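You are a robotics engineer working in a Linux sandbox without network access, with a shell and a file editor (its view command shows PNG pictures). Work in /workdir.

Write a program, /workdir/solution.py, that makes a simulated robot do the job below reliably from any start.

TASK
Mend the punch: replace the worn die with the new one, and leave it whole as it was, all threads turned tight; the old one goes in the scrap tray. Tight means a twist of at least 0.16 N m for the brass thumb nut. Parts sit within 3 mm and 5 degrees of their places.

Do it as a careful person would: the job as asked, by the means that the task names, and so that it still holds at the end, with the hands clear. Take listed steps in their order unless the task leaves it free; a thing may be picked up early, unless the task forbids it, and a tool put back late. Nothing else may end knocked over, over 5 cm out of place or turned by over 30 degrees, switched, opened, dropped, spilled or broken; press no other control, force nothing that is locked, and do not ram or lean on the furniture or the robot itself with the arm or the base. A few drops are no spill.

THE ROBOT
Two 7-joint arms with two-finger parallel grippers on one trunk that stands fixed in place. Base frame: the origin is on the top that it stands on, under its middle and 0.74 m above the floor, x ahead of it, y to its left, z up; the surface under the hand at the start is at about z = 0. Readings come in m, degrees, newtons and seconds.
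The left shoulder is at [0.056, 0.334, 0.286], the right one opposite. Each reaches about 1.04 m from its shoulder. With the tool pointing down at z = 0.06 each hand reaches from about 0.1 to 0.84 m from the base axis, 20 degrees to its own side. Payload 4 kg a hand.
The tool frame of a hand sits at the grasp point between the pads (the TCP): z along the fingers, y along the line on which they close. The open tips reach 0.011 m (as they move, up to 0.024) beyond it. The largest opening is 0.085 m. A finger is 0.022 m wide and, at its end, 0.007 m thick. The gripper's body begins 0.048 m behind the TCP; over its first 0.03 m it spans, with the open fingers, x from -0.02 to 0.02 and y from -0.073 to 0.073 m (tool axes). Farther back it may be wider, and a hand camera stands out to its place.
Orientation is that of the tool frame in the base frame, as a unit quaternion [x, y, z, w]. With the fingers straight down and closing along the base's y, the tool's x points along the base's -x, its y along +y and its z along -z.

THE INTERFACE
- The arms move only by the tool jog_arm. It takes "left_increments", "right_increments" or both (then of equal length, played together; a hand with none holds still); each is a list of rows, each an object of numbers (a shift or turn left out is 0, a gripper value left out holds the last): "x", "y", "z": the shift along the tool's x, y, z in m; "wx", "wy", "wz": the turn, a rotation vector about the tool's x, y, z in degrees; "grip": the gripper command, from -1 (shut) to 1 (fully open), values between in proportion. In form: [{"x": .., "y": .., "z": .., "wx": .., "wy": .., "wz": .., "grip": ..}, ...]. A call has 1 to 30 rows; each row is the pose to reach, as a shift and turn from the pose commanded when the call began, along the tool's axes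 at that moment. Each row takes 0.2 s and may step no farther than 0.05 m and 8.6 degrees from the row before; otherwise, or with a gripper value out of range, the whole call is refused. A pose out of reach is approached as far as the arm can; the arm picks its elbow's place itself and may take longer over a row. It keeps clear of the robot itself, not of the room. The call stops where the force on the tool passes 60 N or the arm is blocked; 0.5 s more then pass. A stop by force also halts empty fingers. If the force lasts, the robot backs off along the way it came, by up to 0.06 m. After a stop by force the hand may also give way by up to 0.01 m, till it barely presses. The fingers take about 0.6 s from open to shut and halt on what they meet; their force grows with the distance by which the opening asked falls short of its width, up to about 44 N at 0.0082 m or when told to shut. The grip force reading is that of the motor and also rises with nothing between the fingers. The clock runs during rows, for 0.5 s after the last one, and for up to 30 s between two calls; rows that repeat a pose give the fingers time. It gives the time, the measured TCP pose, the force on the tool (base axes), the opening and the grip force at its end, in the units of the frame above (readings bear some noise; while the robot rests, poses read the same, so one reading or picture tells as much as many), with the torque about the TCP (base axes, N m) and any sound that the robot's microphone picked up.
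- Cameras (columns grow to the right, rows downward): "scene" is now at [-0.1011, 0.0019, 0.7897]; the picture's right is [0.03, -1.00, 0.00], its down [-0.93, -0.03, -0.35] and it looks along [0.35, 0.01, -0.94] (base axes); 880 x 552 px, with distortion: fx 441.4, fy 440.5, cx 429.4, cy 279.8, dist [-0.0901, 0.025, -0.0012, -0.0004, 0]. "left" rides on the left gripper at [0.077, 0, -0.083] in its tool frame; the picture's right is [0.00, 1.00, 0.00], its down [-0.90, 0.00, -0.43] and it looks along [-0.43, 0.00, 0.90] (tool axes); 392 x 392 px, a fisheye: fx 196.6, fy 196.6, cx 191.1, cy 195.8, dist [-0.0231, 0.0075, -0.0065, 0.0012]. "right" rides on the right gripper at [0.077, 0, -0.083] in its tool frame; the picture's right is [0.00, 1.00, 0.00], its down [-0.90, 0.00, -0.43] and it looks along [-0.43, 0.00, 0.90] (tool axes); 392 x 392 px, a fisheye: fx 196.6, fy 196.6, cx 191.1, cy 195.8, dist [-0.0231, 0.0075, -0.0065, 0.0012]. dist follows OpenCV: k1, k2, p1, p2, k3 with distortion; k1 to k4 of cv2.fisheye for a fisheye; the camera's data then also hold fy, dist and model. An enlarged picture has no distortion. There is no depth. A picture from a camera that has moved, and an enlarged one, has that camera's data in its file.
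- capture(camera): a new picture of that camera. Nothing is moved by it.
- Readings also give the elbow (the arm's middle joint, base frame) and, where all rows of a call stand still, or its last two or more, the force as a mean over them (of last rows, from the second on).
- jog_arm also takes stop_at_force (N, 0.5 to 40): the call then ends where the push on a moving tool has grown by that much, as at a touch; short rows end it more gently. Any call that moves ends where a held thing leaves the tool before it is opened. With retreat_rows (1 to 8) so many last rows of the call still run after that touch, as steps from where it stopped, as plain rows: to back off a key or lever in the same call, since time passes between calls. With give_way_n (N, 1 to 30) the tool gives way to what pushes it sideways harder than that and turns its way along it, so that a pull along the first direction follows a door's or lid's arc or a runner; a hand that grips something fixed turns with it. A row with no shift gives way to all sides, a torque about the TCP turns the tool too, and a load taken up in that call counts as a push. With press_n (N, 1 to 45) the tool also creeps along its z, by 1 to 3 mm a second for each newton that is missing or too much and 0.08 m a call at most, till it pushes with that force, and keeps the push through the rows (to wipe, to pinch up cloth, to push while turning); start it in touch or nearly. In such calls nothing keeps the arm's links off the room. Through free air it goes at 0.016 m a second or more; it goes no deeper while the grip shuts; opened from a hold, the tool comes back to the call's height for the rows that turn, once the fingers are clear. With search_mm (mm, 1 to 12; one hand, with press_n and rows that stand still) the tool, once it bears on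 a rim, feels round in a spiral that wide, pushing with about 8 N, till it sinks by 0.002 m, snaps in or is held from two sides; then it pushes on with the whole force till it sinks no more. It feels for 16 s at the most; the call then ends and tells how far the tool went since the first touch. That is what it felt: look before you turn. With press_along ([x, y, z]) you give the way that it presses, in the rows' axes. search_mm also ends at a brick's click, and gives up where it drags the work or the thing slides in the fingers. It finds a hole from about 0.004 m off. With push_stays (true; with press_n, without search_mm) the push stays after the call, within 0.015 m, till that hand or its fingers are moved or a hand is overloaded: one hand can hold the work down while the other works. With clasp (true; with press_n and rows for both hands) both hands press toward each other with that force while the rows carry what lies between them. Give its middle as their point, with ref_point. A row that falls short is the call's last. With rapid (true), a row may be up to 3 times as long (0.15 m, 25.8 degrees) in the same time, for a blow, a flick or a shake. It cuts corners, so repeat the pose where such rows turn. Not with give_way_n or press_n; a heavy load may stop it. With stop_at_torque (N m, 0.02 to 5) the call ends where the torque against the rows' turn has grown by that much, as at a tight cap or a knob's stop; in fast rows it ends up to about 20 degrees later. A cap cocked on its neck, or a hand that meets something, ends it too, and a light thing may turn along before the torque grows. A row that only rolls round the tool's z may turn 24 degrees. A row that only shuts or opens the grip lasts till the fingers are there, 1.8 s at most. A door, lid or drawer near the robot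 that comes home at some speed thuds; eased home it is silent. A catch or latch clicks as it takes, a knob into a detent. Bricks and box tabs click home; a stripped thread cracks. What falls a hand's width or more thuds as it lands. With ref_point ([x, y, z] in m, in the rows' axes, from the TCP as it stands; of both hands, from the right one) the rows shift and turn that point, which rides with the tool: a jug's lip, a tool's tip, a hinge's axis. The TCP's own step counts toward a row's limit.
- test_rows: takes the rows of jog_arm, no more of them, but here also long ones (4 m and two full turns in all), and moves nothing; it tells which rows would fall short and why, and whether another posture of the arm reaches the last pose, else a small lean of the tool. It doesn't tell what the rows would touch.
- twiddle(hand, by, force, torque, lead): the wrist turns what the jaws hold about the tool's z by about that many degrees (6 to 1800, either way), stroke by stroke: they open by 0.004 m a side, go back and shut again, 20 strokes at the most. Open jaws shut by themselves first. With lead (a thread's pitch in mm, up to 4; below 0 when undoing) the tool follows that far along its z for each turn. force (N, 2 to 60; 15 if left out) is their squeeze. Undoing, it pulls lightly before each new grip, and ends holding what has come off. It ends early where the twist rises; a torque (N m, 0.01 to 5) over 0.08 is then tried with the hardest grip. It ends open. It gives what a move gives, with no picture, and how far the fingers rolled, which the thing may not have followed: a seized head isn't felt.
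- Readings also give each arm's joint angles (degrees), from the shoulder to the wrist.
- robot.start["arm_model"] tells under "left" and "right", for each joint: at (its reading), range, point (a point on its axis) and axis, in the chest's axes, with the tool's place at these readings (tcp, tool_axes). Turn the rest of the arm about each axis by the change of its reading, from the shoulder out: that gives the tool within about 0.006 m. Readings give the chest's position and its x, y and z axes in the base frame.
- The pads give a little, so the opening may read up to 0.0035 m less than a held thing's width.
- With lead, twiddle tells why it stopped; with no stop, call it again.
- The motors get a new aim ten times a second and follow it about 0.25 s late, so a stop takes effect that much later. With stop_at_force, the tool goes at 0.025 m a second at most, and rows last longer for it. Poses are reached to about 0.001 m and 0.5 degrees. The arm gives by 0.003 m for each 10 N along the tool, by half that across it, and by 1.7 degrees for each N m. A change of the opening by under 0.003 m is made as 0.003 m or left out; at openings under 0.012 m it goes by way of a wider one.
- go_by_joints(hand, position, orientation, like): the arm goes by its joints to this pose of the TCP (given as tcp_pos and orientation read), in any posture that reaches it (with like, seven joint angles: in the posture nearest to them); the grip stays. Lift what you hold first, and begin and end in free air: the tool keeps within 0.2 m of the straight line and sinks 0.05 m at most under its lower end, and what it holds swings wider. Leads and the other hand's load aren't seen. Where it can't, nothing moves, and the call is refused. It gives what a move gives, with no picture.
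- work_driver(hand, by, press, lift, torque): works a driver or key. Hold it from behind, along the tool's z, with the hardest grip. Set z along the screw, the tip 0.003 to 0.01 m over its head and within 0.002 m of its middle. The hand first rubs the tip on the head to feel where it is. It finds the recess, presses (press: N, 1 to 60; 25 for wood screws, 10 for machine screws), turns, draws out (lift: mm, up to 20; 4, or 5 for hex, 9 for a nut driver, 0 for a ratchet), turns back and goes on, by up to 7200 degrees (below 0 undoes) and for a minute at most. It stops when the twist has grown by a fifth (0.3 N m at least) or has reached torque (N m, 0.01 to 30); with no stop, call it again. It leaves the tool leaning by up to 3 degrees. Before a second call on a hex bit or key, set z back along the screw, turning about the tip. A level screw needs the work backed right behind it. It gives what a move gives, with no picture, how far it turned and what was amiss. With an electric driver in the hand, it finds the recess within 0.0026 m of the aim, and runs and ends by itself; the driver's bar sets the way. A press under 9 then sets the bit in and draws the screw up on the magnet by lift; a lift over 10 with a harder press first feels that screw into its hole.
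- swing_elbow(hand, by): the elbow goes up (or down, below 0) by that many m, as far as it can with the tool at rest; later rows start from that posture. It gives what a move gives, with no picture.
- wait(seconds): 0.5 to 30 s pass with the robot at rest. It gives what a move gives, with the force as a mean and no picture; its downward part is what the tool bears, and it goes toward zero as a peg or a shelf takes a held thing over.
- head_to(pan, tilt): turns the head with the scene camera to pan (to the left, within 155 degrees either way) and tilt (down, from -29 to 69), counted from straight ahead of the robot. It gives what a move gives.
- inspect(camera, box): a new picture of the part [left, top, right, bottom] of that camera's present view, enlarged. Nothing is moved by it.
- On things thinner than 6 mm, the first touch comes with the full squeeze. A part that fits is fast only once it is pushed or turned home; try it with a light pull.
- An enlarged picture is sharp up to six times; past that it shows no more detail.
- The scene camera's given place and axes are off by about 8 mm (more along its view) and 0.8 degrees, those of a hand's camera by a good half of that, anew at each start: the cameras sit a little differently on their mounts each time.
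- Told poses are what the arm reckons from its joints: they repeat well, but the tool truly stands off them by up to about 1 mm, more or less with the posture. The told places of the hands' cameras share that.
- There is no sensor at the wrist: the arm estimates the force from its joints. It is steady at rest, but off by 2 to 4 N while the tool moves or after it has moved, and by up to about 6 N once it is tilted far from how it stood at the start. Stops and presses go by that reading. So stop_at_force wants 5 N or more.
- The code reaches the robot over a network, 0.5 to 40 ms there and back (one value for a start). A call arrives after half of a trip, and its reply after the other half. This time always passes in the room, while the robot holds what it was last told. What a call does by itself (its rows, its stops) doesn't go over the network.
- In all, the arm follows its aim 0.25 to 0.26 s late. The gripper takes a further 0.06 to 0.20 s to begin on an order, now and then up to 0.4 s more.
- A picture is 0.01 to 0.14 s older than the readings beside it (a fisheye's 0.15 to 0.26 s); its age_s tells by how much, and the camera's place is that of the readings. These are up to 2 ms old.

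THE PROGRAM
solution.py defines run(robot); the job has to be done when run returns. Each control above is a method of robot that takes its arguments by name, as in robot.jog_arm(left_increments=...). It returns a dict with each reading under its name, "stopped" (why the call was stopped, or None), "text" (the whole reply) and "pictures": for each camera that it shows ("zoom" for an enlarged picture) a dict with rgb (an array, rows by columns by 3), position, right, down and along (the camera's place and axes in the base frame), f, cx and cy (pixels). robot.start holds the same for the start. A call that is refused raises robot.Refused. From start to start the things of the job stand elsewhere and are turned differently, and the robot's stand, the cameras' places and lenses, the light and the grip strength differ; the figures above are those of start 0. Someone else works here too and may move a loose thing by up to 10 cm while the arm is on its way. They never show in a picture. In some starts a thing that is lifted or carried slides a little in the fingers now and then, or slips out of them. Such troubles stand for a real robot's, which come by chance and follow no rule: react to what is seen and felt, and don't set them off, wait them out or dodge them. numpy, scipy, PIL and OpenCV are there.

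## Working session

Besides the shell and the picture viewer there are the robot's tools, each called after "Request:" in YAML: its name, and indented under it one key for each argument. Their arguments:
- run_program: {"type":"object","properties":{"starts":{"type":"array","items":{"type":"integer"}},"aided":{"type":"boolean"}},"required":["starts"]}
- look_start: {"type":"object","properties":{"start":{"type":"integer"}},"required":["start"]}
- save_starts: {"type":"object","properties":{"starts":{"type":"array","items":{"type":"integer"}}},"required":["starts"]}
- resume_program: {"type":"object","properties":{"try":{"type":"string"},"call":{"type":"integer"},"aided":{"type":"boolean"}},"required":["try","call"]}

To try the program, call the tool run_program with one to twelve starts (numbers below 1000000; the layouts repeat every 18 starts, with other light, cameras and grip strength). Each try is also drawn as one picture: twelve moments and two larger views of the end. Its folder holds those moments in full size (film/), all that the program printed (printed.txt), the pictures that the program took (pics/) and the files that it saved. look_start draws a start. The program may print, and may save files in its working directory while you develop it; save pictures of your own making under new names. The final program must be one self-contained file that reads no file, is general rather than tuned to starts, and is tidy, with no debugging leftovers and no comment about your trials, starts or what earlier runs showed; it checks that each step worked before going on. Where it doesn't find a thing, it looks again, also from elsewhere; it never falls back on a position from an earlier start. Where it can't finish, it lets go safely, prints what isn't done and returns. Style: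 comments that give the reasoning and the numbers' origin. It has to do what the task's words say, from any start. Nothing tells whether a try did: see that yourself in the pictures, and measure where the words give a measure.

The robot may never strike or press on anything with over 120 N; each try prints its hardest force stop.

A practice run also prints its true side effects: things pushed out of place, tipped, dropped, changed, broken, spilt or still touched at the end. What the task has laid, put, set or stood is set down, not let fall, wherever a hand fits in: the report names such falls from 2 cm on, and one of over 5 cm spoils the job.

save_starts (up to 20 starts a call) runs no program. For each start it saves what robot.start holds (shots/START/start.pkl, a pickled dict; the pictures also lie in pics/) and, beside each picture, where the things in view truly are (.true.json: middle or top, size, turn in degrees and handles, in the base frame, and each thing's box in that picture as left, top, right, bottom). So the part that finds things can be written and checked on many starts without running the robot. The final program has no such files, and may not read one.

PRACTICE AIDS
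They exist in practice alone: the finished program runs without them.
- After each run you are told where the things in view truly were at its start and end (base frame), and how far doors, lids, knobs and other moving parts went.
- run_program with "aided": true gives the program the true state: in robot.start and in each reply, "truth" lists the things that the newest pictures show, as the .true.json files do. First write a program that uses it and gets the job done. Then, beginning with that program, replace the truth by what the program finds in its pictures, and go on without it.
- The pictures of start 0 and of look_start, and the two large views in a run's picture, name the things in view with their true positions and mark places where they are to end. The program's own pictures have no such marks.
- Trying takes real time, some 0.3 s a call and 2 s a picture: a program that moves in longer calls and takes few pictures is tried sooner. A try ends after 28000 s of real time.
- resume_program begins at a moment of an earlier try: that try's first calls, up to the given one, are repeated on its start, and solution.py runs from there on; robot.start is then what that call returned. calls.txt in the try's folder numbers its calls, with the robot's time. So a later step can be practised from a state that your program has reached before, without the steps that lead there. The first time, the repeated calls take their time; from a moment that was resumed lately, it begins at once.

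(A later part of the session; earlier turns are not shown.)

```bash
cd /workdir && wc -l src/*.py dev/*.py && cat src/a_things.py
```

```text
   220 src/a_things.py
   382 src/b_vision.py
   296 src/c_arm.py
   227 src/d_room.py
   219 src/e_scout.py
   154 src/f_plan.py
   276 src/g_job.py
    63 dev/base0.py
  1774 dev/core.py
    25 dev/geo.py
   119 dev/hooks.py
    14 dev/layouts.py
    18 dev/maps.py
   101 dev/mock.py
    17 dev/mont.py
    13 dev/patch.py
    30 dev/probe.py
    29 dev/views.py
  3977 total
"""Mend the punch: swap its worn die for the new one and build it up again.

The punch is a stack on two posts: die, stripper plate, two springs, holder plate and
two thumb nuts. One arm takes the stack down, parks the parts, changes the die and
builds the stack up in the leaflet's order. The other arm only helps where the first
does not reach. Sizes are those of the parts; every place comes from the pictures.

Lengths are in m, angles in degrees and places in the robot's base frame.
"""
from collections import namedtuple
from dataclasses import dataclass, replace
from functools import lru_cache
from itertools import combinations, product

import cv2
import numpy as np
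from scipy import ndimage
from scipy.optimize import least_squares
from scipy.spatial.transform import Rotation


class Trouble(Exception):
    """A step did not work; it may be worth another try."""


class Lost(Trouble):
    """A part is not in the fingers, or not where it was left."""


class Stuck(Exception):
    """The job cannot be taken any further."""


UP = np.array([0, 0, 1.0])


def wrap(angle, period=360):
    return (angle + period / 2) % period - period / 2


def heading(vector):
    return np.degrees(np.arctan2(vector[..., 1], vector[..., 0]))


def toward(angle):
    """The level unit vector with this heading."""
    angle = np.radians(angle)
    return np.stack([np.cos(angle), np.sin(angle), np.zeros_like(angle)], -1)


def apart(a, b):
    """The distance between two places, seen from above."""
    return np.linalg.norm(a[..., :2] - b[..., :2], axis=-1)


def unit(vectors):
    return vectors / np.linalg.norm(vectors, axis=-1, keepdims=True)


def best_first(scored):
    return sorted(scored, key=lambda item: -item[0])


def cheapest_first(priced):
    return sorted((item for item in priced if np.isfinite(item[0])), key=lambda item: item[0])


@lru_cache(4096)
def attitude(yaw, tilt, roll):
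    return Rotation.from_euler("ZYX", (yaw, tilt, roll), degrees=True).as_matrix()


# ------------------------------------------------------------------------- things

# An upright block or pin in a thing's own frame: u along it, v across it, z up.
Solid = namedtuple("Solid", "u v half_u half_v radius low high colour")


def block(length, width, low, high, colour=None, u=0.0, v=0.0):
    return Solid(u, v, length / 2, width / 2, 0.0, low, high, colour)


def pin(diameter, low, high, colour=None, u=0.0):
    return Solid(u, 0.0, 0.0, 0.0, diameter / 2, low, high, colour)


def corners(solid, count=18):
    """A solid's outline in its thing's frame, counter-clockwise; a pin's as a polygon."""
    if solid.radius:
        return (solid.u, solid.v, 0) + solid.radius * toward(np.arange(count) * 360 / count)
    return (solid.u, solid.v, 0) + np.array([(1, 1, 0), (-1, 1, 0), (-1, -1, 0), (1, -1, 0)]) * (solid.half_u, solid.half_v, 0)


@dataclass(frozen=True, eq=False)
class Kind:
    solids: tuple           # the first is the main body
    margin: float = 0.003   # room that a hand leaves round it
    bores: tuple = ()       # (u, diameter) of the holes through the body
    seat: float = 0.0       # height of its foot in the whole punch
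    tips: float = 0.0       # height of the finger tips over its foot in a grip

    @property
    def body(self):
        return self.solids[0]

    @property
    def round(self):
        return self.body.radius > 0

    @property
    def reversible(self):
        """Whether it is the same either way up."""
        return len(self.solids) == 1

    @property
    def width(self):
        return 2 * (self.body.half_v + self.body.radius)

    @property
    def height(self):
        return max(solid.high for solid in self.solids)

    @property
    def extent(self):
        return max(np.hypot(abs(s.u) + s.half_u, abs(s.v) + s.half_v) + s.radius for s in self.solids)


# Sizes as measured on the parts. The finger tips stay 1.5 mm or more over whatever
# a part rests on; the die sits 8 mm deep in its pocket, so they stay higher there.
POSTS = (-0.058, 0.058)
NUT = Kind((pin(0.0293, 0.006, 0.017, "brass"), pin(0.016, 0, 0.006)), bores=((0, 0.0086),), seat=0.096, tips=0.0035)
SPRING = Kind((pin(0.030, 0, 0.032, "red"),), bores=((0, 0.0175),), seat=0.047, tips=0.005)
NEW_DIE = Kind((pin(0.0315, 0, 0.020, "steel"),), bores=((0, 0.013),), seat=0.016, tips=0.0095)
WORN_DIE = replace(NEW_DIE, solids=(NEW_DIE.body._replace(colour="amber"),))
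STRIPPER = Kind((block(0.156, 0.044, 0, 0.010, "amber"),),
                bores=((0, 0.013), *((u, 0.0165) for u in POSTS)), seat=0.037, tips=0.0015)
KNOB = Kind((pin(0.020, 0.016, 0.044, "dark"),), tips=0.019)
HOLDER = Kind((block(0.156, 0.0476, 0, 0.016, "steel"), KNOB.body, pin(0.012, -0.038, 0)),
              bores=tuple((u, 0.0176) for u in POSTS), seat=0.079, tips=0.0)
BASE = Kind((block(0.180, 0.093, 0, 0.024, "blue"), block(0.226, 0.030, 0, 0.004),
             *(pin(0.016, 0.024, 0.096, u=u) for u in POSTS),       # posts
             *(pin(0.008, 0.096, 0.110, u=u) for u in POSTS)))      # studs
REST = Kind((block(0.130, 0.060, 0, 0.004, "wood"),
             *(block(0.023, 0.060, 0.004, 0.045, "wood", u=u) for u in (-0.035, 0.035))), 0.006)
TRAY = Kind((block(0.140, 0.100, 0, 0.005, "red"),
             *(block(0.005, 0.100, 0.005, 0.032, "red", u=u) for u in (-0.0675, 0.0675)),
             *(block(0.140, 0.005, 0.005, 0.032, "red", v=v) for v in (-0.0475, 0.0475))), 0.008)

# The leaflet is an A3 card, propped up like a tent: its face goes back by half its height.
LEAFLET_SLANT = 0.5
LEAFLET = Kind(tuple(block(0.420, 0.265 - 2 * LEAFLET_SLANT * z, z, z + 0.033) for z in np.arange(8) * 0.033), 0.004)

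# Too tall to pass over: the wall, the head's mast with its foot, and an arm's pedestal.
TALL = 0.8
WALL = Kind((block(3.0, 1.0, 0, TALL, v=0.5),), 0.02)
MAST = Kind((block(0.175, 0.060, 0, TALL, u=-0.0625),), 0.010)
MAST_FOOT = Kind((block(0.072, 0.050, 0, 0.115, u=0.036), pin(0.110, 0, 0.015, u=-0.030)), 0.010)
PEDESTAL = Kind((pin(0.092, 0, TALL),), 0.015)

# The stack from the bottom up, as the leaflet lists it: name, kind and place along the base.
STACK = (("worn die", WORN_DIE, 0.0), ("stripper plate", STRIPPER, 0.0),
         ("left spring", SPRING, POSTS[0]), ("right spring", SPRING, POSTS[1]), ("holder plate", HOLDER, 0.0),
         ("left nut", NUT, POSTS[0]), ("right nut", NUT, POSTS[1]))
WHOLE_PUNCH = Kind(BASE.solids[:1] + tuple(
    s._replace(u=u, low=s.low + kind.seat, high=s.high + kind.seat)
    for _, kind, u in STACK[1:] for s in kind.solids if s.colour))


@dataclass(eq=False)
class Thing:
    name: str
    kind: Kind
    foot: np.ndarray        # the origin of its own frame
    yaw: float = 0.0        # the heading of its u axis
    tilt: float = 0.0       # about v, and
    roll: float = 0.0       # about u: both are 0 unless it has fallen

    @property
    def axes(self):
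        return attitude(float(self.yaw), float(self.tilt), float(self.roll))

    def at(self, u=0.0, v=0.0, z=0.0):
        """Base-frame points for coordinates in the thing's own frame."""
        return self.foot + np.stack(np.broadcast_arrays(u, v, z), -1) @ self.axes.T

    @property
    def top(self):
        return self.at(z=self.kind.body.high)

    @property
    def middle(self):
        return self.at(z=(self.kind.body.low + self.kind.body.high) / 2)

    @property
    def tipped(self):
        """The angle by which it is off upright."""
        return np.degrees(np.arccos(np.clip(self.axes[2, 2], -1, 1)))

    def posed(self, middle, *angles):
        """A copy with its middle there and, where given, with this yaw, tilt and roll."""
        copy = replace(self, **dict(zip(("yaw", "tilt", "roll"), angles)))
        copy.foot = copy.foot + middle - copy.middle
        return copy

    def flipped(self):
        """A copy that takes up the same room, but with its top for its foot."""
        return replace(self, foot=self.top, roll=wrap(self.roll + 180))

    def take_place_of(self, other):
        self.foot, self.yaw, self.tilt, self.roll = other.foot, other.yaw, other.tilt, other.roll

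    def outline(self, solid, z):
        return self.foot + (corners(solid) + z * UP) @ self.axes.T

    def beside(self, solid, points):
        """How far the points lie to the side of one of its solids."""
        offset = points[..., :2] - self.at(solid.u, solid.v)[:2]
        u = np.abs(offset @ toward(self.yaw)[:2]) - solid.half_u
        v = np.abs(offset @ toward(self.yaw + 90)[:2]) - solid.half_v
        return np.where((u > 0) & (v > 0), np.hypot(u, v), np.maximum(u, v)) - solid.radius
```

```bash
cd /workdir && cat src/c_arm.py
```

```text
# ------------------------------------------------------------------------- arms

# A hand's pose is (x, y, z, yaw, lean): the TCP, the heading of the camera's side, and
# the lean about the closing line, by which the fingers point toward the camera's side.

UPPER_ARM, FOREARM, WRIST = 0.4208, 0.3143, 0.3095      # from the robot's arm model
WIDE_OPEN = 0.085
FINGER_HALF_WIDTH = 0.011


def tool_axes(pose):
    """The tool's x, y and z, as the columns of a matrix."""
    lean = np.radians(pose[..., 4:5])
    ahead = toward(pose[..., 3])
    return np.stack([np.cos(lean) * ahead + np.sin(lean) * UP, toward(pose[..., 3] - 90),
                     np.sin(lean) * ahead - np.cos(lean) * UP], -1)


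def pose_of(place, axes):
    return np.r_[place, heading(axes[:, 1]) + 90, np.degrees(np.arcsin(axes[2, 0]))]


def raised(pose, by):
    return pose + np.array([0, 0, by, 0, 0])


def tip_depth(opening):
    """How far the finger tips stand beyond the TCP: they swing outward as they shut."""
    return np.interp(opening, (0.030, 0.045, 0.060, 0.085), (0.0236, 0.022, 0.019, 0.011))


def grip_value(opening):
    return float(np.clip(2 * opening / WIDE_OPEN - 1, -1, 1))


def hand_balls(opening, shut=None):
    """The hand as balls (x, y, z, radius in tool axes), while it goes from opening to shut."""
    tip, jaw = tip_depth(opening if shut is None else shut), opening / 2
    balls = [(0, 0, z, 0.045) for z in (-0.12, -0.17, -0.22, -0.27, -0.31)]     # palm and wrist
    balls += [(0, y, -0.066, 0.02) for y in np.linspace(-0.054, 0.054, 5)]      # linkage
    balls += [(-0.04, 0, -0.125, 0.022), (0.05, 0, -0.17, 0.04)]                # boxes on the wrist
    balls += [(0.077, 0, -0.087, 0.022)]                                        # camera
    for side in (-1, 1):
        balls.append((0, side * (jaw + 0.016), tip - 0.052, 0.016))             # knuckle
        for x in (-0.006, 0.006):                                               # pad
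            balls += [(x, side * (jaw + radius - 0.0015), tip - back, radius)
                      for back, radius in ((0.005, 0.005), (0.016, 0.0055), (0.030, 0.008))]
    return np.array(balls)


def placed(balls, pose):
    """The balls' middles in the base frame, for one pose or many."""
    return pose[..., None, :3] + balls[:, :3] @ np.swapaxes(tool_axes(pose), -1, -2)


def grip_pose(kind, feet, yaws, lean, up=UP):
    """The hand's poses for gripping a part of this kind that stands at the feet.
    The lean counts from the part's own upright, wherever that points."""
    bite = min((kind.body.high - kind.tips) / 2, 0.006)     # from the finger tips to the part's axis
    poses = np.zeros(np.shape(yaws) + (5,))
    poses[..., 3], poses[..., 4] = yaws, lean + np.degrees(np.arctan2(-toward(yaws) @ up, up[2]))
    slant = np.radians(lean)
    contact = feet + up * (kind.tips + FINGER_HALF_WIDTH * abs(np.sin(slant)) + bite * np.cos(slant))
    poses[..., :3] = contact - (tip_depth(kind.width) - bite) * tool_axes(poses)[..., 2]
    return poses


def cloud(kind):
    """Points all over a part's ends, in its own frame, so close that no post fits between."""
    points = []
    for solid in kind.solids:
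        if solid.radius:
            end = np.vstack([corners(solid, 8), (solid.u, solid.v, 0)])
        else:
            end = np.array(list(product(np.linspace(-1, 1, 9), (-1, 0, 1), (0,)))) * (solid.half_u, solid.half_v, 0)
        points += [end + solid.low * UP, end + solid.high * UP]
    return np.vstack(points)


class Hold:
    """How a part sits in the hand."""

    def __init__(self, part, pose, grip):
        self.part, self.grip = part, grip
        self.unsure = bool(part.tipped or grip.flipped)     # it has to be stood down and taken anew
        self.measure(part, pose)

    def measure(self, seen, pose):
        axes = tool_axes(pose)
        self.offset, self.yaw = (seen.foot - pose[:3]) @ axes, seen.yaw - pose[3]
        self.balls = np.pad(self.offset + cloud(seen.kind) @ seen.axes.T @ axes, ((0, 0), (0, 1)))

    def centre(self):
        """The jaws push a part to their middle, and a plate square to them."""
        self.offset[1], self.yaw = 0.0, -self.grip.side

    def foot(self, pose):
        return pose[:3] + tool_axes(pose) @ self.offset


class Rig:
    """The robot, with its newest readings."""

    def __init__(self, robot):
        self.robot, self.readings = robot, dict(robot.start)
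        self.arms = [Arm(self, "left"), Arm(self, "right")]

    def call(self, control, **arguments):
        reply = getattr(self.robot, control)(**arguments)
        self.readings.update(reply)
        return reply

    def view(self, picture):
        """A view that knows which parts of the picture the robot itself fills."""
        mast = np.linspace((0.045, 0, 0.085, 0.04), (-0.03, 0, 0.03, 0.06), 4)
        column = np.linspace((-0.01, 0, 0.12, 0.04), (-0.15, 0, 0.6, 0.04), 16)
        return View(picture, np.vstack([mast, column] + [arm.balls() for arm in self.arms]))

    def scene_view(self, pan):
        self.call("head_to", pan=float(pan), tilt=69.0)
        self.call("wait", seconds=0.5)
        return self.view(self.call("capture", camera="scene")["pictures"]["scene"]).balance()


class Arm:
    def __init__(self, rig, side):
        self.rig, self.side = rig, side
        start = rig.robot.start
        self.shoulder = np.r_[start["arm_model"][side]["point"][0][:2], 0] + start["chest position"]
        self.parked = False
        self.hold = None
        self.mount = None       # how its camera is off its told place, once that is measured
        self.grey = None        # the bench's colour in its camera
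        self.forget_aim()
        self.first_view, self.first_frame = View(start["pictures"][side], ()), self.frame()

    def read(self, name):
        return np.array(self.rig.readings[f"{self.side}_{name}"], float)

    @property
    def opening(self):
        return float(self.read("gripper_width"))

    def frame(self):
        return self.read("tcp_pos"), Rotation.from_quat(self.read("orientation")).as_matrix()

    @property
    def pose(self):
        """The pose last commanded."""
        return pose_of(*self.aim)

    @property
    def told_pose(self):
        return pose_of(*self.frame())

    def balls(self):
        joints = [self.shoulder * (1, 1, 0), self.shoulder, self.read("elbow"), self.wrist(self.pose)]
        links = [np.linspace(np.r_[a, radius], np.r_[b, radius], 10)
                 for a, b, radius in zip(joints, joints[1:], (0.056, 0.065, 0.055))]
        hand = hand_balls(self.opening)
        return np.vstack(links + [np.c_[placed(hand, self.pose), hand[:, 3]]])

    # --- what the arm can reach

    def wrist(self, pose):
        return pose[..., :3] - WRIST * tool_axes(pose)[..., 2]

    def roll(self, pose):
        """About what the last joint has to turn, with the elbow up."""
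        return wrap(pose[..., 3] - heading(pose[..., :3] - self.shoulder))

    def spare_reach(self, pose):
        """How far the wrist stays inside the shell that the elbow's range (2 to 145 degrees)
        allows, and outside the zone over the shoulder where the arm would have to whip round."""
        line = self.wrist(pose) - self.shoulder
        distance = np.linalg.norm(line, axis=-1)
        return np.minimum.reduce([distance - 0.243, 0.735 - distance, np.hypot(line[..., 0], line[..., 1]) - 0.17])

    def rise_to_reach(self, pose):
        """How far a pose that is too near the shoulder has to rise to be in reach."""
        line = self.wrist(pose) - self.shoulder
        missing = 0.255 ** 2 - line[..., 0] ** 2 - line[..., 1] ** 2
        return np.where(missing > 0, np.sqrt(np.abs(missing)) - line[..., 2], 0)

    def strain(self, pose):
        """A cost that rises toward the ends of reach and roll, and is infinite at them."""
        spare, roll = self.spare_reach(pose), np.abs(self.roll(pose))
        cost = (np.maximum(0.06 - spare, 0) / 0.04) ** 2 + (roll / 130) ** 4
        return np.where((spare > 0.012) & (roll < 152), cost, np.inf)

    # --- moving

    def forget_aim(self):
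        self.aim, self.sightings = self.frame(), 0

    def jog(self, rows, free=False, **options):
        """Run rows and keep track of the commanded pose, from which the next rows count.
        Each call lands about 0.6 mm off it, so readings taken in free air are averaged in."""
        reply = self.rig.call("jog_arm", **{f"{self.side}_increments": rows}, **options)
        place, axes = self.aim
        shift = axes @ [rows[-1].get(key, 0) for key in ("x", "y", "z")]
        turn = Rotation.from_rotvec([rows[-1].get(key, 0) for key in ("wx", "wy", "wz")], degrees=True)
        place, axes = place + shift, axes @ turn.as_matrix()
        told_place, told_axes = self.frame()
        twist = Rotation.from_matrix(axes.T @ told_axes).as_rotvec()
        short = np.linalg.norm(told_place - place) > 0.004 or np.linalg.norm(twist) > np.radians(3)
        if reply["stopped"] or "out of reach" in reply["text"] or (free and short):
            self.forget_aim()
            return False
        if free:
            self.sightings += 1
            place = place + (told_place - place) / self.sightings
            axes = axes @ Rotation.from_rotvec(twist / self.sightings).as_matrix()
        self.aim = (place, axes)
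        return True

    def rows(self, poses):
        place, axes = self.aim
        rows, last = [], np.zeros(3)
        for pose in poses:
            turn = Rotation.from_matrix(axes.T @ tool_axes(pose)).as_rotvec(degrees=True)
            if np.linalg.norm(turn - last) > 180:       # keep a roll going past half a turn
                turn *= 1 - 360 / np.linalg.norm(turn)
            last = turn
            values = np.r_[axes.T @ (pose[:3] - place), turn]
            rows.append(dict(zip(("x", "y", "z", "wx", "wy", "wz"), map(float, values))))
        return rows

    def follow(self, poses, free=True, **options):
        """Go through the poses, one a row. Returns whether the hand got to the last."""
        return all(self.jog(self.rows(poses[i:i + 30]), free, **options) for i in range(0, len(poses), 30))

    def line(self, goal, step=0.02, **options):
        """Go straight to a pose near by, by step a row."""
        start = self.pose
        change = goal - start
        change[3] = wrap(change[3])
        count = int(max(np.linalg.norm(change[:3]) / step, np.linalg.norm(change[3:]) / 7)) + 1
        return self.follow(np.linspace(start, start + change, count + 1)[1:], **options)

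    def can_follow(self, ways):
        """Ask the robot itself, which also knows its own body. It takes 30 long rows."""
        each = 26 // max(sum(len(way) > 1 for way in ways), 1)
        picked = [pose for way in ways for pose in way[::-len(way) // each][::-1]]
        try:
            reply = self.rig.robot.test_rows(**{f"{self.side}_increments": self.rows(picked)})
        except self.rig.robot.Refused:
            return False
        return "fall short" not in reply["text"]

        self.jog([{"grip": grip_value(opening)}])

    def check_hold(self):
        """Keep the held part's place up to date, and notice when it has left the fingers."""
        hold = self.hold
        if hold:
            hold.part.take_place_of(Thing("", hold.part.kind, hold.foot(self.told_pose), self.told_pose[3] + hold.yaw))
            if self.opening < hold.grip.handle.width - 0.005:       # the pads give by up to 3.5 mm
                self.hold = None
                raise Lost(f"the {hold.part.name} is not in the fingers")

    def raise_elbow(self):
        """Rolling the hand lets the elbow wander; up, it is clear of the room and the mast."""
        line = self.wrist(self.pose) - self.shoulder
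        sideways = np.cross(line, (0, 0, 1))
        bend = np.cross(line, self.read("elbow") - self.shoulder)
        if sideways @ bend < np.cos(np.radians(30)) * np.linalg.norm(sideways) * np.linalg.norm(bend):
            self.rig.call("swing_elbow", hand=self.side, by=0.3)
            self.forget_aim()

    # --- looking

    def look(self, points=None):
        """A picture from the hand's camera; with points, enlarged to just take them in."""
        self.rig.call("wait", seconds=0.5)      # its pictures are up to 0.26 s old
        if points is None:
            picture = self.rig.call("capture", camera=self.side)["pictures"][self.side]
        else:
            # The camera rides on the hand, so the first picture tells where they will show.
            (place, axes), (first_place, first_axes) = self.frame(), self.first_frame
            self.first_view.correct(np.zeros(6) if self.mount is None else self.mount)
            where = self.first_view.pixels(first_place + (points - place) @ axes @ first_axes.T)
            size = len(self.first_view.rgb)
            half = min(np.ptp(where, axis=0).max(), size - 2) / 2
            middle = np.clip((where.min(0) + where.max(0)) / 2, half, size - 1 - half)
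            box = [int(value) for value in np.r_[middle - half, middle + half]]
            picture = self.rig.call("inspect", camera=self.side, box=box)["pictures"]["zoom"]
        view = self.rig.view(picture)
        if self.mount is not None:
            view.correct(self.mount)
        if self.grey is not None:
            view.grey = self.grey
        return view
```

```bash
cd /workdir && cat src/d_room.py
```

```text
# ------------------------------------------------------------------------- the room

HEADROOM = 0.018        # in passing: for a part that slides down in the fingers, and for cut corners
OVER_BENCH = 0.038      # no loose thing, wherever it has been moved, is taller than 32 mm
OVER_CLUTTER = 0.12     # where the bench is hidden, or other things lie on it


class Room:
    """What stands on the bench, and the ways for a hand through it."""

    def __init__(self, rig):
        self.things = [Thing("mast", MAST, np.zeros(3)), Thing("mast's foot", MAST_FOOT, np.zeros(3))]
        self.things += [Thing("pedestal", PEDESTAL, arm.shoulder * (1, 1, 0)) for arm in rig.arms]
        self.base = self.rest = self.tray = None
        self.seats = {}     # each part as it belongs in the punch
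        self.grid = Grid((0.2, 0, 0), 0.9, 0.003)
        # Maps of the distance to anything but bare bench, to clutter, and to the bench's edge.
        self.room_around = self.to_clutter = self.to_edge = None

    def note(self, thing):
        self.things = [other for other in self.things if other.name != thing.name] + [thing]
        return thing

    def block_off(self, place):
        """Keep away from a place where something was felt."""
        self.things.append(Thing("something", Kind((pin(0.06, 0, 0.035),)), place * (1, 1, 0)))

    def chart(self, view, punch):
        """Map the bare bench: smooth grey in large pieces round the punch. The wall stands where it ends."""
        grid, points = self.grid, self.grid.points()
        hidden = np.any([draw(view, grid, thing) for thing in self.things if thing.kind is LEAFLET], 0)
        plain = plain_cells(view, grid) & view.shows(points) & ~hidden
        pieces, count = ndimage.label(~grown(~plain, 0.012, grid))
        near = np.bincount(pieces[apart(points, punch.foot) < 0.47], minlength=count + 1) * grid.step ** 2
        bare = grown((pieces > 0) & (near[pieces] > 0.004), 0.012, grid) & (apart(points, punch.foot) < 0.7)
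        if not bare.any():
            raise Trouble("no bare bench is in view")
        # The punch is bolted down square to the bench.
        along = (points - punch.foot) @ punch.axes[:, :2]
        low, high = np.percentile(along[bare], (0.3, 99.7), axis=0)
        self.to_edge = np.minimum(along - low, high - along).min(-1)
        self.note(Thing("wall", WALL, punch.at(v=high[1]), punch.yaw))
        known = np.any([thing.beside(thing.kind.body, points) < 0.1 for thing in self.things if thing.kind is not WALL], 0)
        self.room_around = ndimage.distance_transform_edt(bare) * grid.step
        self.to_clutter = ndimage.distance_transform_edt(bare | known | (self.to_edge < 0.02)) * grid.step

    def others(self, part):
        return [thing for thing in self.things if thing is not part]

    def height_near(self, points, reach, part):
        """The top of whatever a fallen part could lie on, within reach of each point."""
        return np.max([np.where(thing.beside(solid, points) < reach, thing.foot[2] + solid.high, 0)
                       for thing in self.others(part) if thing.kind.height < 0.2 for solid in thing.kind.solids], 0)

    def on_punch(self, part):
        """Whether a part stands in its seat, or over it on the posts."""
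        return apart(part.foot, self.seats[part].foot) < 0.006 and part.foot[2] > 0.01

    def gaps(self, poses, balls, things):
        """The least gap between the balls and each of the things, at each pose."""
        points = placed(balls, poses) - balls[:, 3:] * UP
        return np.stack([np.min([np.maximum(thing.beside(solid, points) - balls[:, 3] - thing.kind.margin,
                                            points[..., 2] - thing.foot[2] - solid.high).min(-1)
                                 for solid in thing.kind.solids], 0) for thing in things], -1)

    def cost(self, arm, poses, balls, part=None, lift=0.0):
        """How ill each pose suits the arm, which also has to rise from it by lift."""
        cost = np.maximum(arm.strain(poses), arm.strain(raised(poses, lift)))
        cost[(placed(balls, poses)[..., 2] - 1.2 * balls[:, 3]).min(-1) < 0] = np.inf        # the bench
        near = np.isfinite(cost)
        gaps = self.gaps(poses[near], balls, self.others(part))
        cost[near] += np.where(gaps.min(-1) > -0.0005, (np.maximum(1 - gaps / 0.03, 0) ** 2).sum(-1) * 3, np.inf)
        return cost

    def rise_to_clear(self, poses, balls, part):
        """How far the balls have to rise from each pose to pass well over what is under them."""
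        points = placed(balls, poses) - balls[:, 3:] * UP
        floor = np.where(self.grid.read(self.to_clutter, points) < balls[:, 3] + 0.02, OVER_CLUTTER, OVER_BENCH)
        for thing in self.others(part):
            for solid in thing.kind.solids if thing.kind.height < TALL else ():
                over = thing.beside(solid, points) < balls[:, 3] + thing.kind.margin + HEADROOM / 2
                floor = np.where(over, np.maximum(floor, thing.foot[2] + solid.high + HEADROOM), floor)
        return np.maximum((floor - points[..., 2]).max(-1), 0)

    def clear_of(self, pose, hold):
        """The pose over this one at which the held part is free of its place."""
        return raised(pose, min(self.rise_to_clear(pose, hold.balls, hold.part), 0.13))

    def edge_cost(self, points):
        """A part that gets away near the bench's edge ends on the floor."""
        return np.maximum(1 - self.grid.read(self.to_edge, points) / 0.25, 0) ** 2

    def bench_places(self, part):
        """Free places for a part, as rows of x, y, z, yaw and cost: near by, with room around."""
        feet = self.grid.points()[::6, ::6][self.room_around[::6, ::6] > 0.02]
        yaws = (0,) if part.kind.round else np.arange(0, 360, 30)
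        places = np.array([(*foot, yaw, 0) for foot in feet[apart(feet, part.foot) < 0.55] for yaw in yaws]).reshape(-1, 5)
        balls = np.pad(np.unique(cloud(part.kind)[:, :2], axis=0), ((0, 0), (0, 2)))
        points = placed(balls, places)
        # The bare patch already stops about 10 mm short of things, at their shadows.
        room = np.minimum(self.grid.read(self.room_around, points) + 0.01, self.grid.read(self.to_clutter, points) - 0.02).min(-1)
        places, room = places[room > 0.012], room[room > 0.012]
        room = np.minimum(room, self.gaps(raised(places, -1), balls, self.others(part)).min(-1))
        places[:, 4] = 4 * apart(places, part.foot) + 4 * np.maximum(1 - room / 0.06, 0) ** 2 + 10 * self.edge_cost(places)
        return places[room > 0.012]

    def route(self, arm, start, goal, opening, hold=None):
        """Poses, one a row, that take the hand from start to goal: round the shoulder, bowed
        out where need be, and no higher than it has to go. None if there is no such way."""
        part = hold and hold.part
        balls = np.vstack([hand_balls(opening)] + ([hold.balls] if hold else []))
        tall = [thing for thing in self.things if thing.kind.height >= TALL]
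        ends = np.array([start, goal])
        rolls = arm.roll(ends)
        if abs(rolls[0]) > 140 and np.allclose(start, arm.pose):
            # Near half a turn only the joint tells which way round it is; the left one is mirrored.
            joint = arm.read("joint angles")[6] * np.sign(-arm.shoulder[1])
            rolls[0] = joint + wrap(rolls[0] - joint)
        # A hand that starts too near something, or at the end of its reach, may still leave.
        least_gap = np.minimum(self.gaps(ends, balls, tall).min(0) - 0.001, 0)
        least_reach = min(arm.spare_reach(start) - 0.001, 0.008)
        t, bows = np.linspace(0, 1, 31)[:, None], np.linspace(-0.15, 0.15, 21)
        bearing = np.interp(t, (0, 1), heading(ends[:, :3] - arm.shoulder))
        ways = []
        for turning in ((0, 1), (0, 0.5), (0.5, 1)):        # the part of the way on which the hand turns
            lattice = np.zeros((len(t), len(bows), 5))
            lattice[..., :3] = (arm.shoulder + np.interp(t, (0, 1), apart(ends, arm.shoulder))[..., None] * toward(bearing)
                                + bows[:, None] * toward(heading(goal - start) + 90))
            lattice[..., 3], lattice[..., 4] = bearing + np.interp(t, turning, rolls), np.interp(t, turning, ends[:, 4])
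            # It climbs 1.5 m for each m; a turn counts as the way that its camera goes.
            climb = 1.5 * (apart(start, goal) + 0.1 * np.radians(np.ptp(rolls)))
            lattice[..., 2] = np.maximum(start[2] - climb * t, goal[2] - climb * (1 - t)).clip(ends[:, 2].min())
            lattice[..., 2] += np.maximum(self.rise_to_clear(lattice, balls, part), arm.rise_to_reach(lattice))
            gaps = self.gaps(lattice, balls, tall)
            costs = 6 * lattice[..., 2] + (np.maximum(1 - gaps / 0.05, 0) ** 2).sum(-1) + bool(hold) * 2 * self.edge_cost(lattice)
            cost, track = cheapest_track(np.where((gaps >= least_gap).all(-1) & (arm.spare_reach(lattice) >= least_reach), costs, np.inf))
            way = lattice[np.arange(len(t)), track]
            way[:, 2] = (way[:, 2] - climb * np.abs(t - t.T)).max(1)
            if arm.spare_reach(way).min() >= least_reach:
                ways.append((cost - 3 * np.ptp(turning), way))
        step = 0.025 if hold else 0.04
        for _, way in cheapest_first(ways):
            return np.vstack([paced(np.array([start, way[0]]), step), paced(way, step), paced(np.array([way[-1], goal]), step)])
        return None


def cheapest_track(costs, swerve=0.3):
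    """The cheapest way down a table of costs, from the middle column back to it and by at
    most one column a row. Returns its cost and its columns."""
    columns, middle = np.arange(costs.shape[1]), costs.shape[1] // 2
    totals = [np.where(columns == middle, 0, np.inf)]
    for row in costs[1:]:
        totals.append(row + np.minimum(totals[-1], ndimage.minimum_filter1d(totals[-1], 3) + swerve))
    track = [middle]
    for total in totals[-2::-1]:
        aside = np.abs(columns - track[-1])
        track.append(np.where(aside <= 1, total + aside * swerve, np.inf).argmin())
    return totals[-1][middle], track[::-1]


def paced(way, step):
    """The way in rows of at most step and 7 degrees (8.6 are allowed). The last is repeated,
    so that the arm, which follows a row late, does not cut the corner that comes next."""
    way = way.copy()
    way[:, 3] = np.unwrap(way[:, 3], period=360)
    change = np.diff(way, axis=0)
    rows = np.maximum(np.linalg.norm(change[:, :3], axis=1) / step, np.abs(change[:, 3:]).sum(1) / 7)
    rows = np.r_[0, np.cumsum(rows)]
    if rows[-1] < 0.001:
        return way[-1:]
    stops = np.r_[np.linspace(0, rows[-1], int(rows[-1]) + 2)[1:], rows[-1]]
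    return np.column_stack([np.interp(stops, rows, column) for column in way.T])


class Pilot:
    """Takes the hands through the room."""

    def __init__(self, rig, room):
        self.rig, self.room = rig, room

    def travel(self, arm, goal):
        way = self.room.route(arm, arm.pose, goal, arm.opening, arm.hold)
        if way is None:
            raise Trouble(f"there is no clear way for the {arm.side} hand")
        arm.parked = False
        for piece in np.array_split(way, len(way) // 30 + 1):
            arrived = arm.follow(piece)
            arm.check_hold()
            arm.raise_elbow()
            if not arrived:
                raise Trouble(f"the {arm.side} hand was stopped on its way")

    def travel_to_best(self, arm, poses, costs):
        """Go to the cheapest of the poses that the hand can get to."""
        ranked = [pose for _, pose in cheapest_first(zip(costs, poses))]
        for pose in ranked[:4] + ranked[4:40:4]:
            way = self.room.route(arm, arm.pose, pose, arm.opening, arm.hold)
            if way is not None and arm.can_follow([way]):
                return self.travel(arm, pose)
        raise Trouble(f"the {arm.side} hand cannot get where it is needed")

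    def park(self, arm):
        """Draw an arm in, over the leaflet's height, and swing it away from the other."""
        if not arm.parked:
            outward = np.arange(-60, 91, 15)
            bearings = outward * np.sign(arm.shoulder[1])
            poses = np.column_stack([(arm.shoulder + 0.3 * toward(bearings))[:, :2],
                                     np.full(len(bearings), 0.36), bearings, 0 * bearings])
            self.travel_to_best(arm, poses, self.room.cost(arm, poses, hand_balls(arm.opening)) - outward / 30)
            arm.parked = True

    def make_room_for(self, arm):
        for other in self.rig.arms:
            if other is not arm:
                self.park(other)

    def go_and_see(self, arm, point, height, back, roll=None):
        """Bring the camera over a point: the TCP at that height, and back from the point by that much."""
        yaws, leans = np.array(list(product(np.arange(0, 360, 10), (0, 15, 25)))).T
        poses = np.column_stack([(point - back * toward(yaws))[:, :2], np.full(len(yaws), height), yaws, leans])
        costs = self.room.cost(arm, poses, hand_balls(arm.opening), arm.hold and arm.hold.part) + leans / 5
        costs += np.abs(arm.roll(poses) - arm.roll(arm.pose)) / 200 if roll is None else np.abs(arm.roll(poses) - roll) / 15
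        if np.isfinite(costs).any():
            self.make_room_for(arm)
        self.travel_to_best(arm, poses, costs)
```

```bash
cd /workdir && cat src/f_plan.py
```

```text
# ------------------------------------------------------------------------- choosing how to carry a part

LEANS = (0, 10, -10, 17, -17, 24, -24, 30, -30)
CLEARANCE = 0.016       # the jaws open this much wider than a part
LOOK_HEIGHT = 0.05      # over a grip: the whole part shows between the open fingers
ROLL_STEP = 15          # a row, in turning a nut; a faster roll throws the elbow about

# How a hand holds a part: its lean and yaw (side) against the part, what it holds it by,
# and whether the part's top counts as its foot.
Grip = namedtuple("Grip", "arm lean side handle flipped", defaults=(False,))
# One carry: the hand's poses at both ends, the place as a row of x, y, z, yaw and cost,
# and what that place is on (None: the bench).
Leg = namedtuple("Leg", "grip pick put place onto")


def jaws_round(handle):
    return hand_balls(handle.width + CLEARANCE, handle.width)


class Planner:
    def __init__(self, pilot, main):
        self.pilot, self.room, self.arms, self.main = pilot, pilot.room, pilot.rig.arms, main
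        self.sweeps = [(seat.foot, self.free_sweep(nut)) for nut, seat in self.room.seats.items() if nut.kind is NUT]

    def free_sweep(self, nut):
        """The yaws through which the hand can best undo a nut: up to half a turn."""
        yaws = np.arange(0, 720, ROLL_STEP)
        costs = self.room.cost(self.main, grip_pose(NUT, nut.foot, yaws, 0), jaws_round(NUT), nut, 0.06)
        spans = product(range(360 // ROLL_STEP), range(5, 180 // ROLL_STEP + 2))
        for _, sweep in cheapest_first((costs[first:first + count].mean() - count / 2, yaws[first:first + count]) for first, count in spans):
            return sweep
        raise Stuck(f"there is no room to turn the {nut.name}")

    def sweep_at(self, part, foot):
        """The sweep for a nut whose foot is on a stud; else None."""
        on_stud = [sweep for stud, sweep in self.sweeps if part.kind is NUT and np.linalg.norm(foot - stud) < 0.011 and apart(foot, stud) < 0.004]
        return on_stud[0] if on_stud else None

    def best_pick(self, grip, part):
        """The cost of the best way to take the part with this grip, the grip, and the hand's pose."""
        lying = part.flipped() if grip.flipped else part
        up, sweep = lying.axes[:, 2], self.sweep_at(part, part.foot)
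        if sweep is not None:
            yaws = sweep[:1]
        elif part.kind.round:
            yaws = heading(up) + np.arange(0, 360, 15)
            yaws = yaws[np.abs(toward(yaws + 90) @ up) < 0.2]       # the jaws have to meet its side squarely
        else:
            yaws = np.array([part.yaw + grip.side])
        poses = grip_pose(grip.handle, lying.foot, yaws, grip.lean, up)
        costs = self.room.cost(grip.arm, poses, jaws_round(grip.handle), part, 0.11) + (poses[:, 4] / 14) ** 2
        return costs.min() + 12 * (grip.arm is not self.main), grip, poses[costs.argmin()]

    def puts(self, grip, lean, part, places):
        """For each place, the cost and the pose of the best way to put the part there at this lean."""
        sweep = self.sweep_at(part, places[0, :3])
        yaws = places[:, 3:4] + (np.arange(0, 360, 15) if part.kind.round else grip.side)
        poses = grip_pose(grip.handle, places[:, None, :3], yaws if sweep is None else sweep[None, -1:], lean)
        costs = self.room.cost(grip.arm, poses, jaws_round(grip.handle), part, 0.11)
        return costs.min(1) + places[:, 4] + (lean / 14) ** 2, poses[np.arange(len(places)), costs.argmin(1)]

    def places_on(self, onto, part):
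        room = self.room
        if onto is None:
            return room.bench_places(part)
        if onto is room.base:
            return np.array([(*room.seats[part].foot, room.seats[part].yaw, 0)])
        if onto is room.rest:       # it is 12 mm deeper than the holder is wide, and also bears it askew
            return np.array([(*onto.at(0, v, REST.height), onto.yaw + turn + skew, 70 * abs(v) + abs(skew) / 25)
                             for v, turn, skew in product((0, -0.007, 0.007), (0, 180), range(-45, 46, 15))])
        return np.array([(*onto.at(u, v, TRAY.body.high), onto.yaw, 60 * np.hypot(u, v))
                         for u in np.linspace(-0.03, 0.03, 5) for v in (-0.012, 0, 0.012)])

    def best_legs(self, part, pairs, onto, onward=lambda places: 0):
        """The best legs from pairs of a pick and the hand's lean at the far end."""
        places, known, legs = self.places_on(onto, part), {}, []
        if len(places):
            places[:, 4] += onward(places)
            places = places[np.isfinite(places[:, 4])]
        for (cost, grip, pick), lean in pairs if len(places) else ():
            there = grip._replace(lean=lean, flipped=False)
            if there not in known:
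                known[there] = self.puts(grip, lean, part, places)
            costs, poses = known[there]
            # With the best place, take a few that are not its neighbours.
            legs += [(cost + costs[i] + abs(lean - grip.lean) / 10, Leg(grip, pick, poses[i], places[i], onto))
                     for i in np.argsort(costs)[[0, *range(2, min(len(costs), 30), 9)]]]
        return [leg for _, leg in cheapest_first(legs)[:12]]

    def legs(self, part, goal):
        """Ways to carry the part to its goal, the best first; then, for where no one grip
        does at both ends, ways to a place on the bench from which another grip does."""
        room = self.room
        hold = next((arm.hold for arm in self.arms if arm.hold), None)
        if hold.unsure if hold else part.tipped:
            yield from self.righting_legs(part, hold)
            return
        # A camera is set up on a round part, and only the main arm knows the punch well enough.
        # It works there upright; the holder alone may need a lean, to reach as far as its rest.
        arms = [arm for arm in self.arms if arm.mount is not None or part.kind.round]
        grips = [Grip(*way, part.kind) for way in product(arms, LEANS, (0,) if part.kind.round else (0, 180))]
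        at_punch = [grip for grip in grips if grip.arm is self.main and (grip.lean == 0 or part.kind is HOLDER)]
        picks = [(0, hold.grip, None)] if hold else cheapest_first(
            self.best_pick(grip, part) for grip in (at_punch if room.on_punch(part) else grips))
        if goal is None:
            yield from self.best_legs(part, [(pick, pick[1].lean) for pick in picks[:3]], None)
            return
        ends = at_punch if goal is room.base else grips
        tipping = 24 if goal is room.tray else 0        # scrap may be set down on its edge, and settles
        yield from self.best_legs(part, [(pick, end.lean) for pick, end in product(picks, ends)
                                         if end._replace(lean=pick[1].lean) == pick[1] and abs(end.lean - pick[1].lean) <= tipping], goal)
        last = cheapest_first((self.puts(end, end.lean, part, self.places_on(goal, part))[0].min(), end) for end in ends)[:3]
        if last:
            yield from self.best_legs(part, [(pick, pick[1].lean) for pick in picks[:5]], room.rest if part.kind is HOLDER else None,
                                      lambda places: np.min([cost + self.puts(end, end.lean, part, places)[0] for cost, end in last], 0))

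    def righting_legs(self, part, hold):
        """Ways to stand a fallen part up: the hand leans one way as it takes it, and the other
        way as it puts it down. A small part settles from the last 20 degrees by itself."""
        if hold:
            picks = [(0, hold.grip, None)]
        else:
            # On its side, the holder can only be turned back by its knob.
            handle, sides = (KNOB, (90, 270)) if part.kind is HOLDER and abs(part.roll) > 25 else (part.kind, (0, 180))
            flips = (False, True) if part.kind.reversible else (part.tipped > 125,)
            ways = product([arm for arm in self.arms if arm.mount is not None], range(-80, 81, 10),
                           (0,) if part.kind.round else sides, (handle,), flips)
            picks = cheapest_first(self.best_pick(Grip(*way), part) for way in ways)
        pairs = []
        for pick in picks:
            grip = pick[1]
            # A nut that is upside down takes two such turns; the first lays it on its side.
            turns = (80, -80) if grip.flipped and not part.kind.reversible else (0, 10, -10, 20, -20) if part.kind.round else (0,)
            pairs += [(pick, grip.lean + turn) for turn in turns if -45 <= grip.lean + turn <= 60]
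        return self.best_legs(part, pairs, self.room.rest if part.kind is HOLDER else None)

    def choose_leg(self, part, goal):
        """The first way that the robot finds in reach from end to end."""
        room = self.room
        for leg in self.legs(part, goal):
            arm, width = leg.grip.arm, leg.grip.handle.width
            ways, start, hold = [], arm.pose, arm.hold
            if not hold:
                hold = Hold(part, leg.pick, leg.grip)
                ways = [room.route(arm, start, raised(leg.pick, LOOK_HEIGHT), width + CLEARANCE), [leg.pick]]
                start = room.clear_of(leg.pick, hold)
            ways += [room.route(arm, start, room.clear_of(leg.put, hold), width, hold), [leg.put]]
            if all(way is not None for way in ways):
                self.pilot.make_room_for(arm)
                if arm.can_follow(ways):
                    return leg
        raise Trouble(f"there is no way to carry the {part.name}")
```

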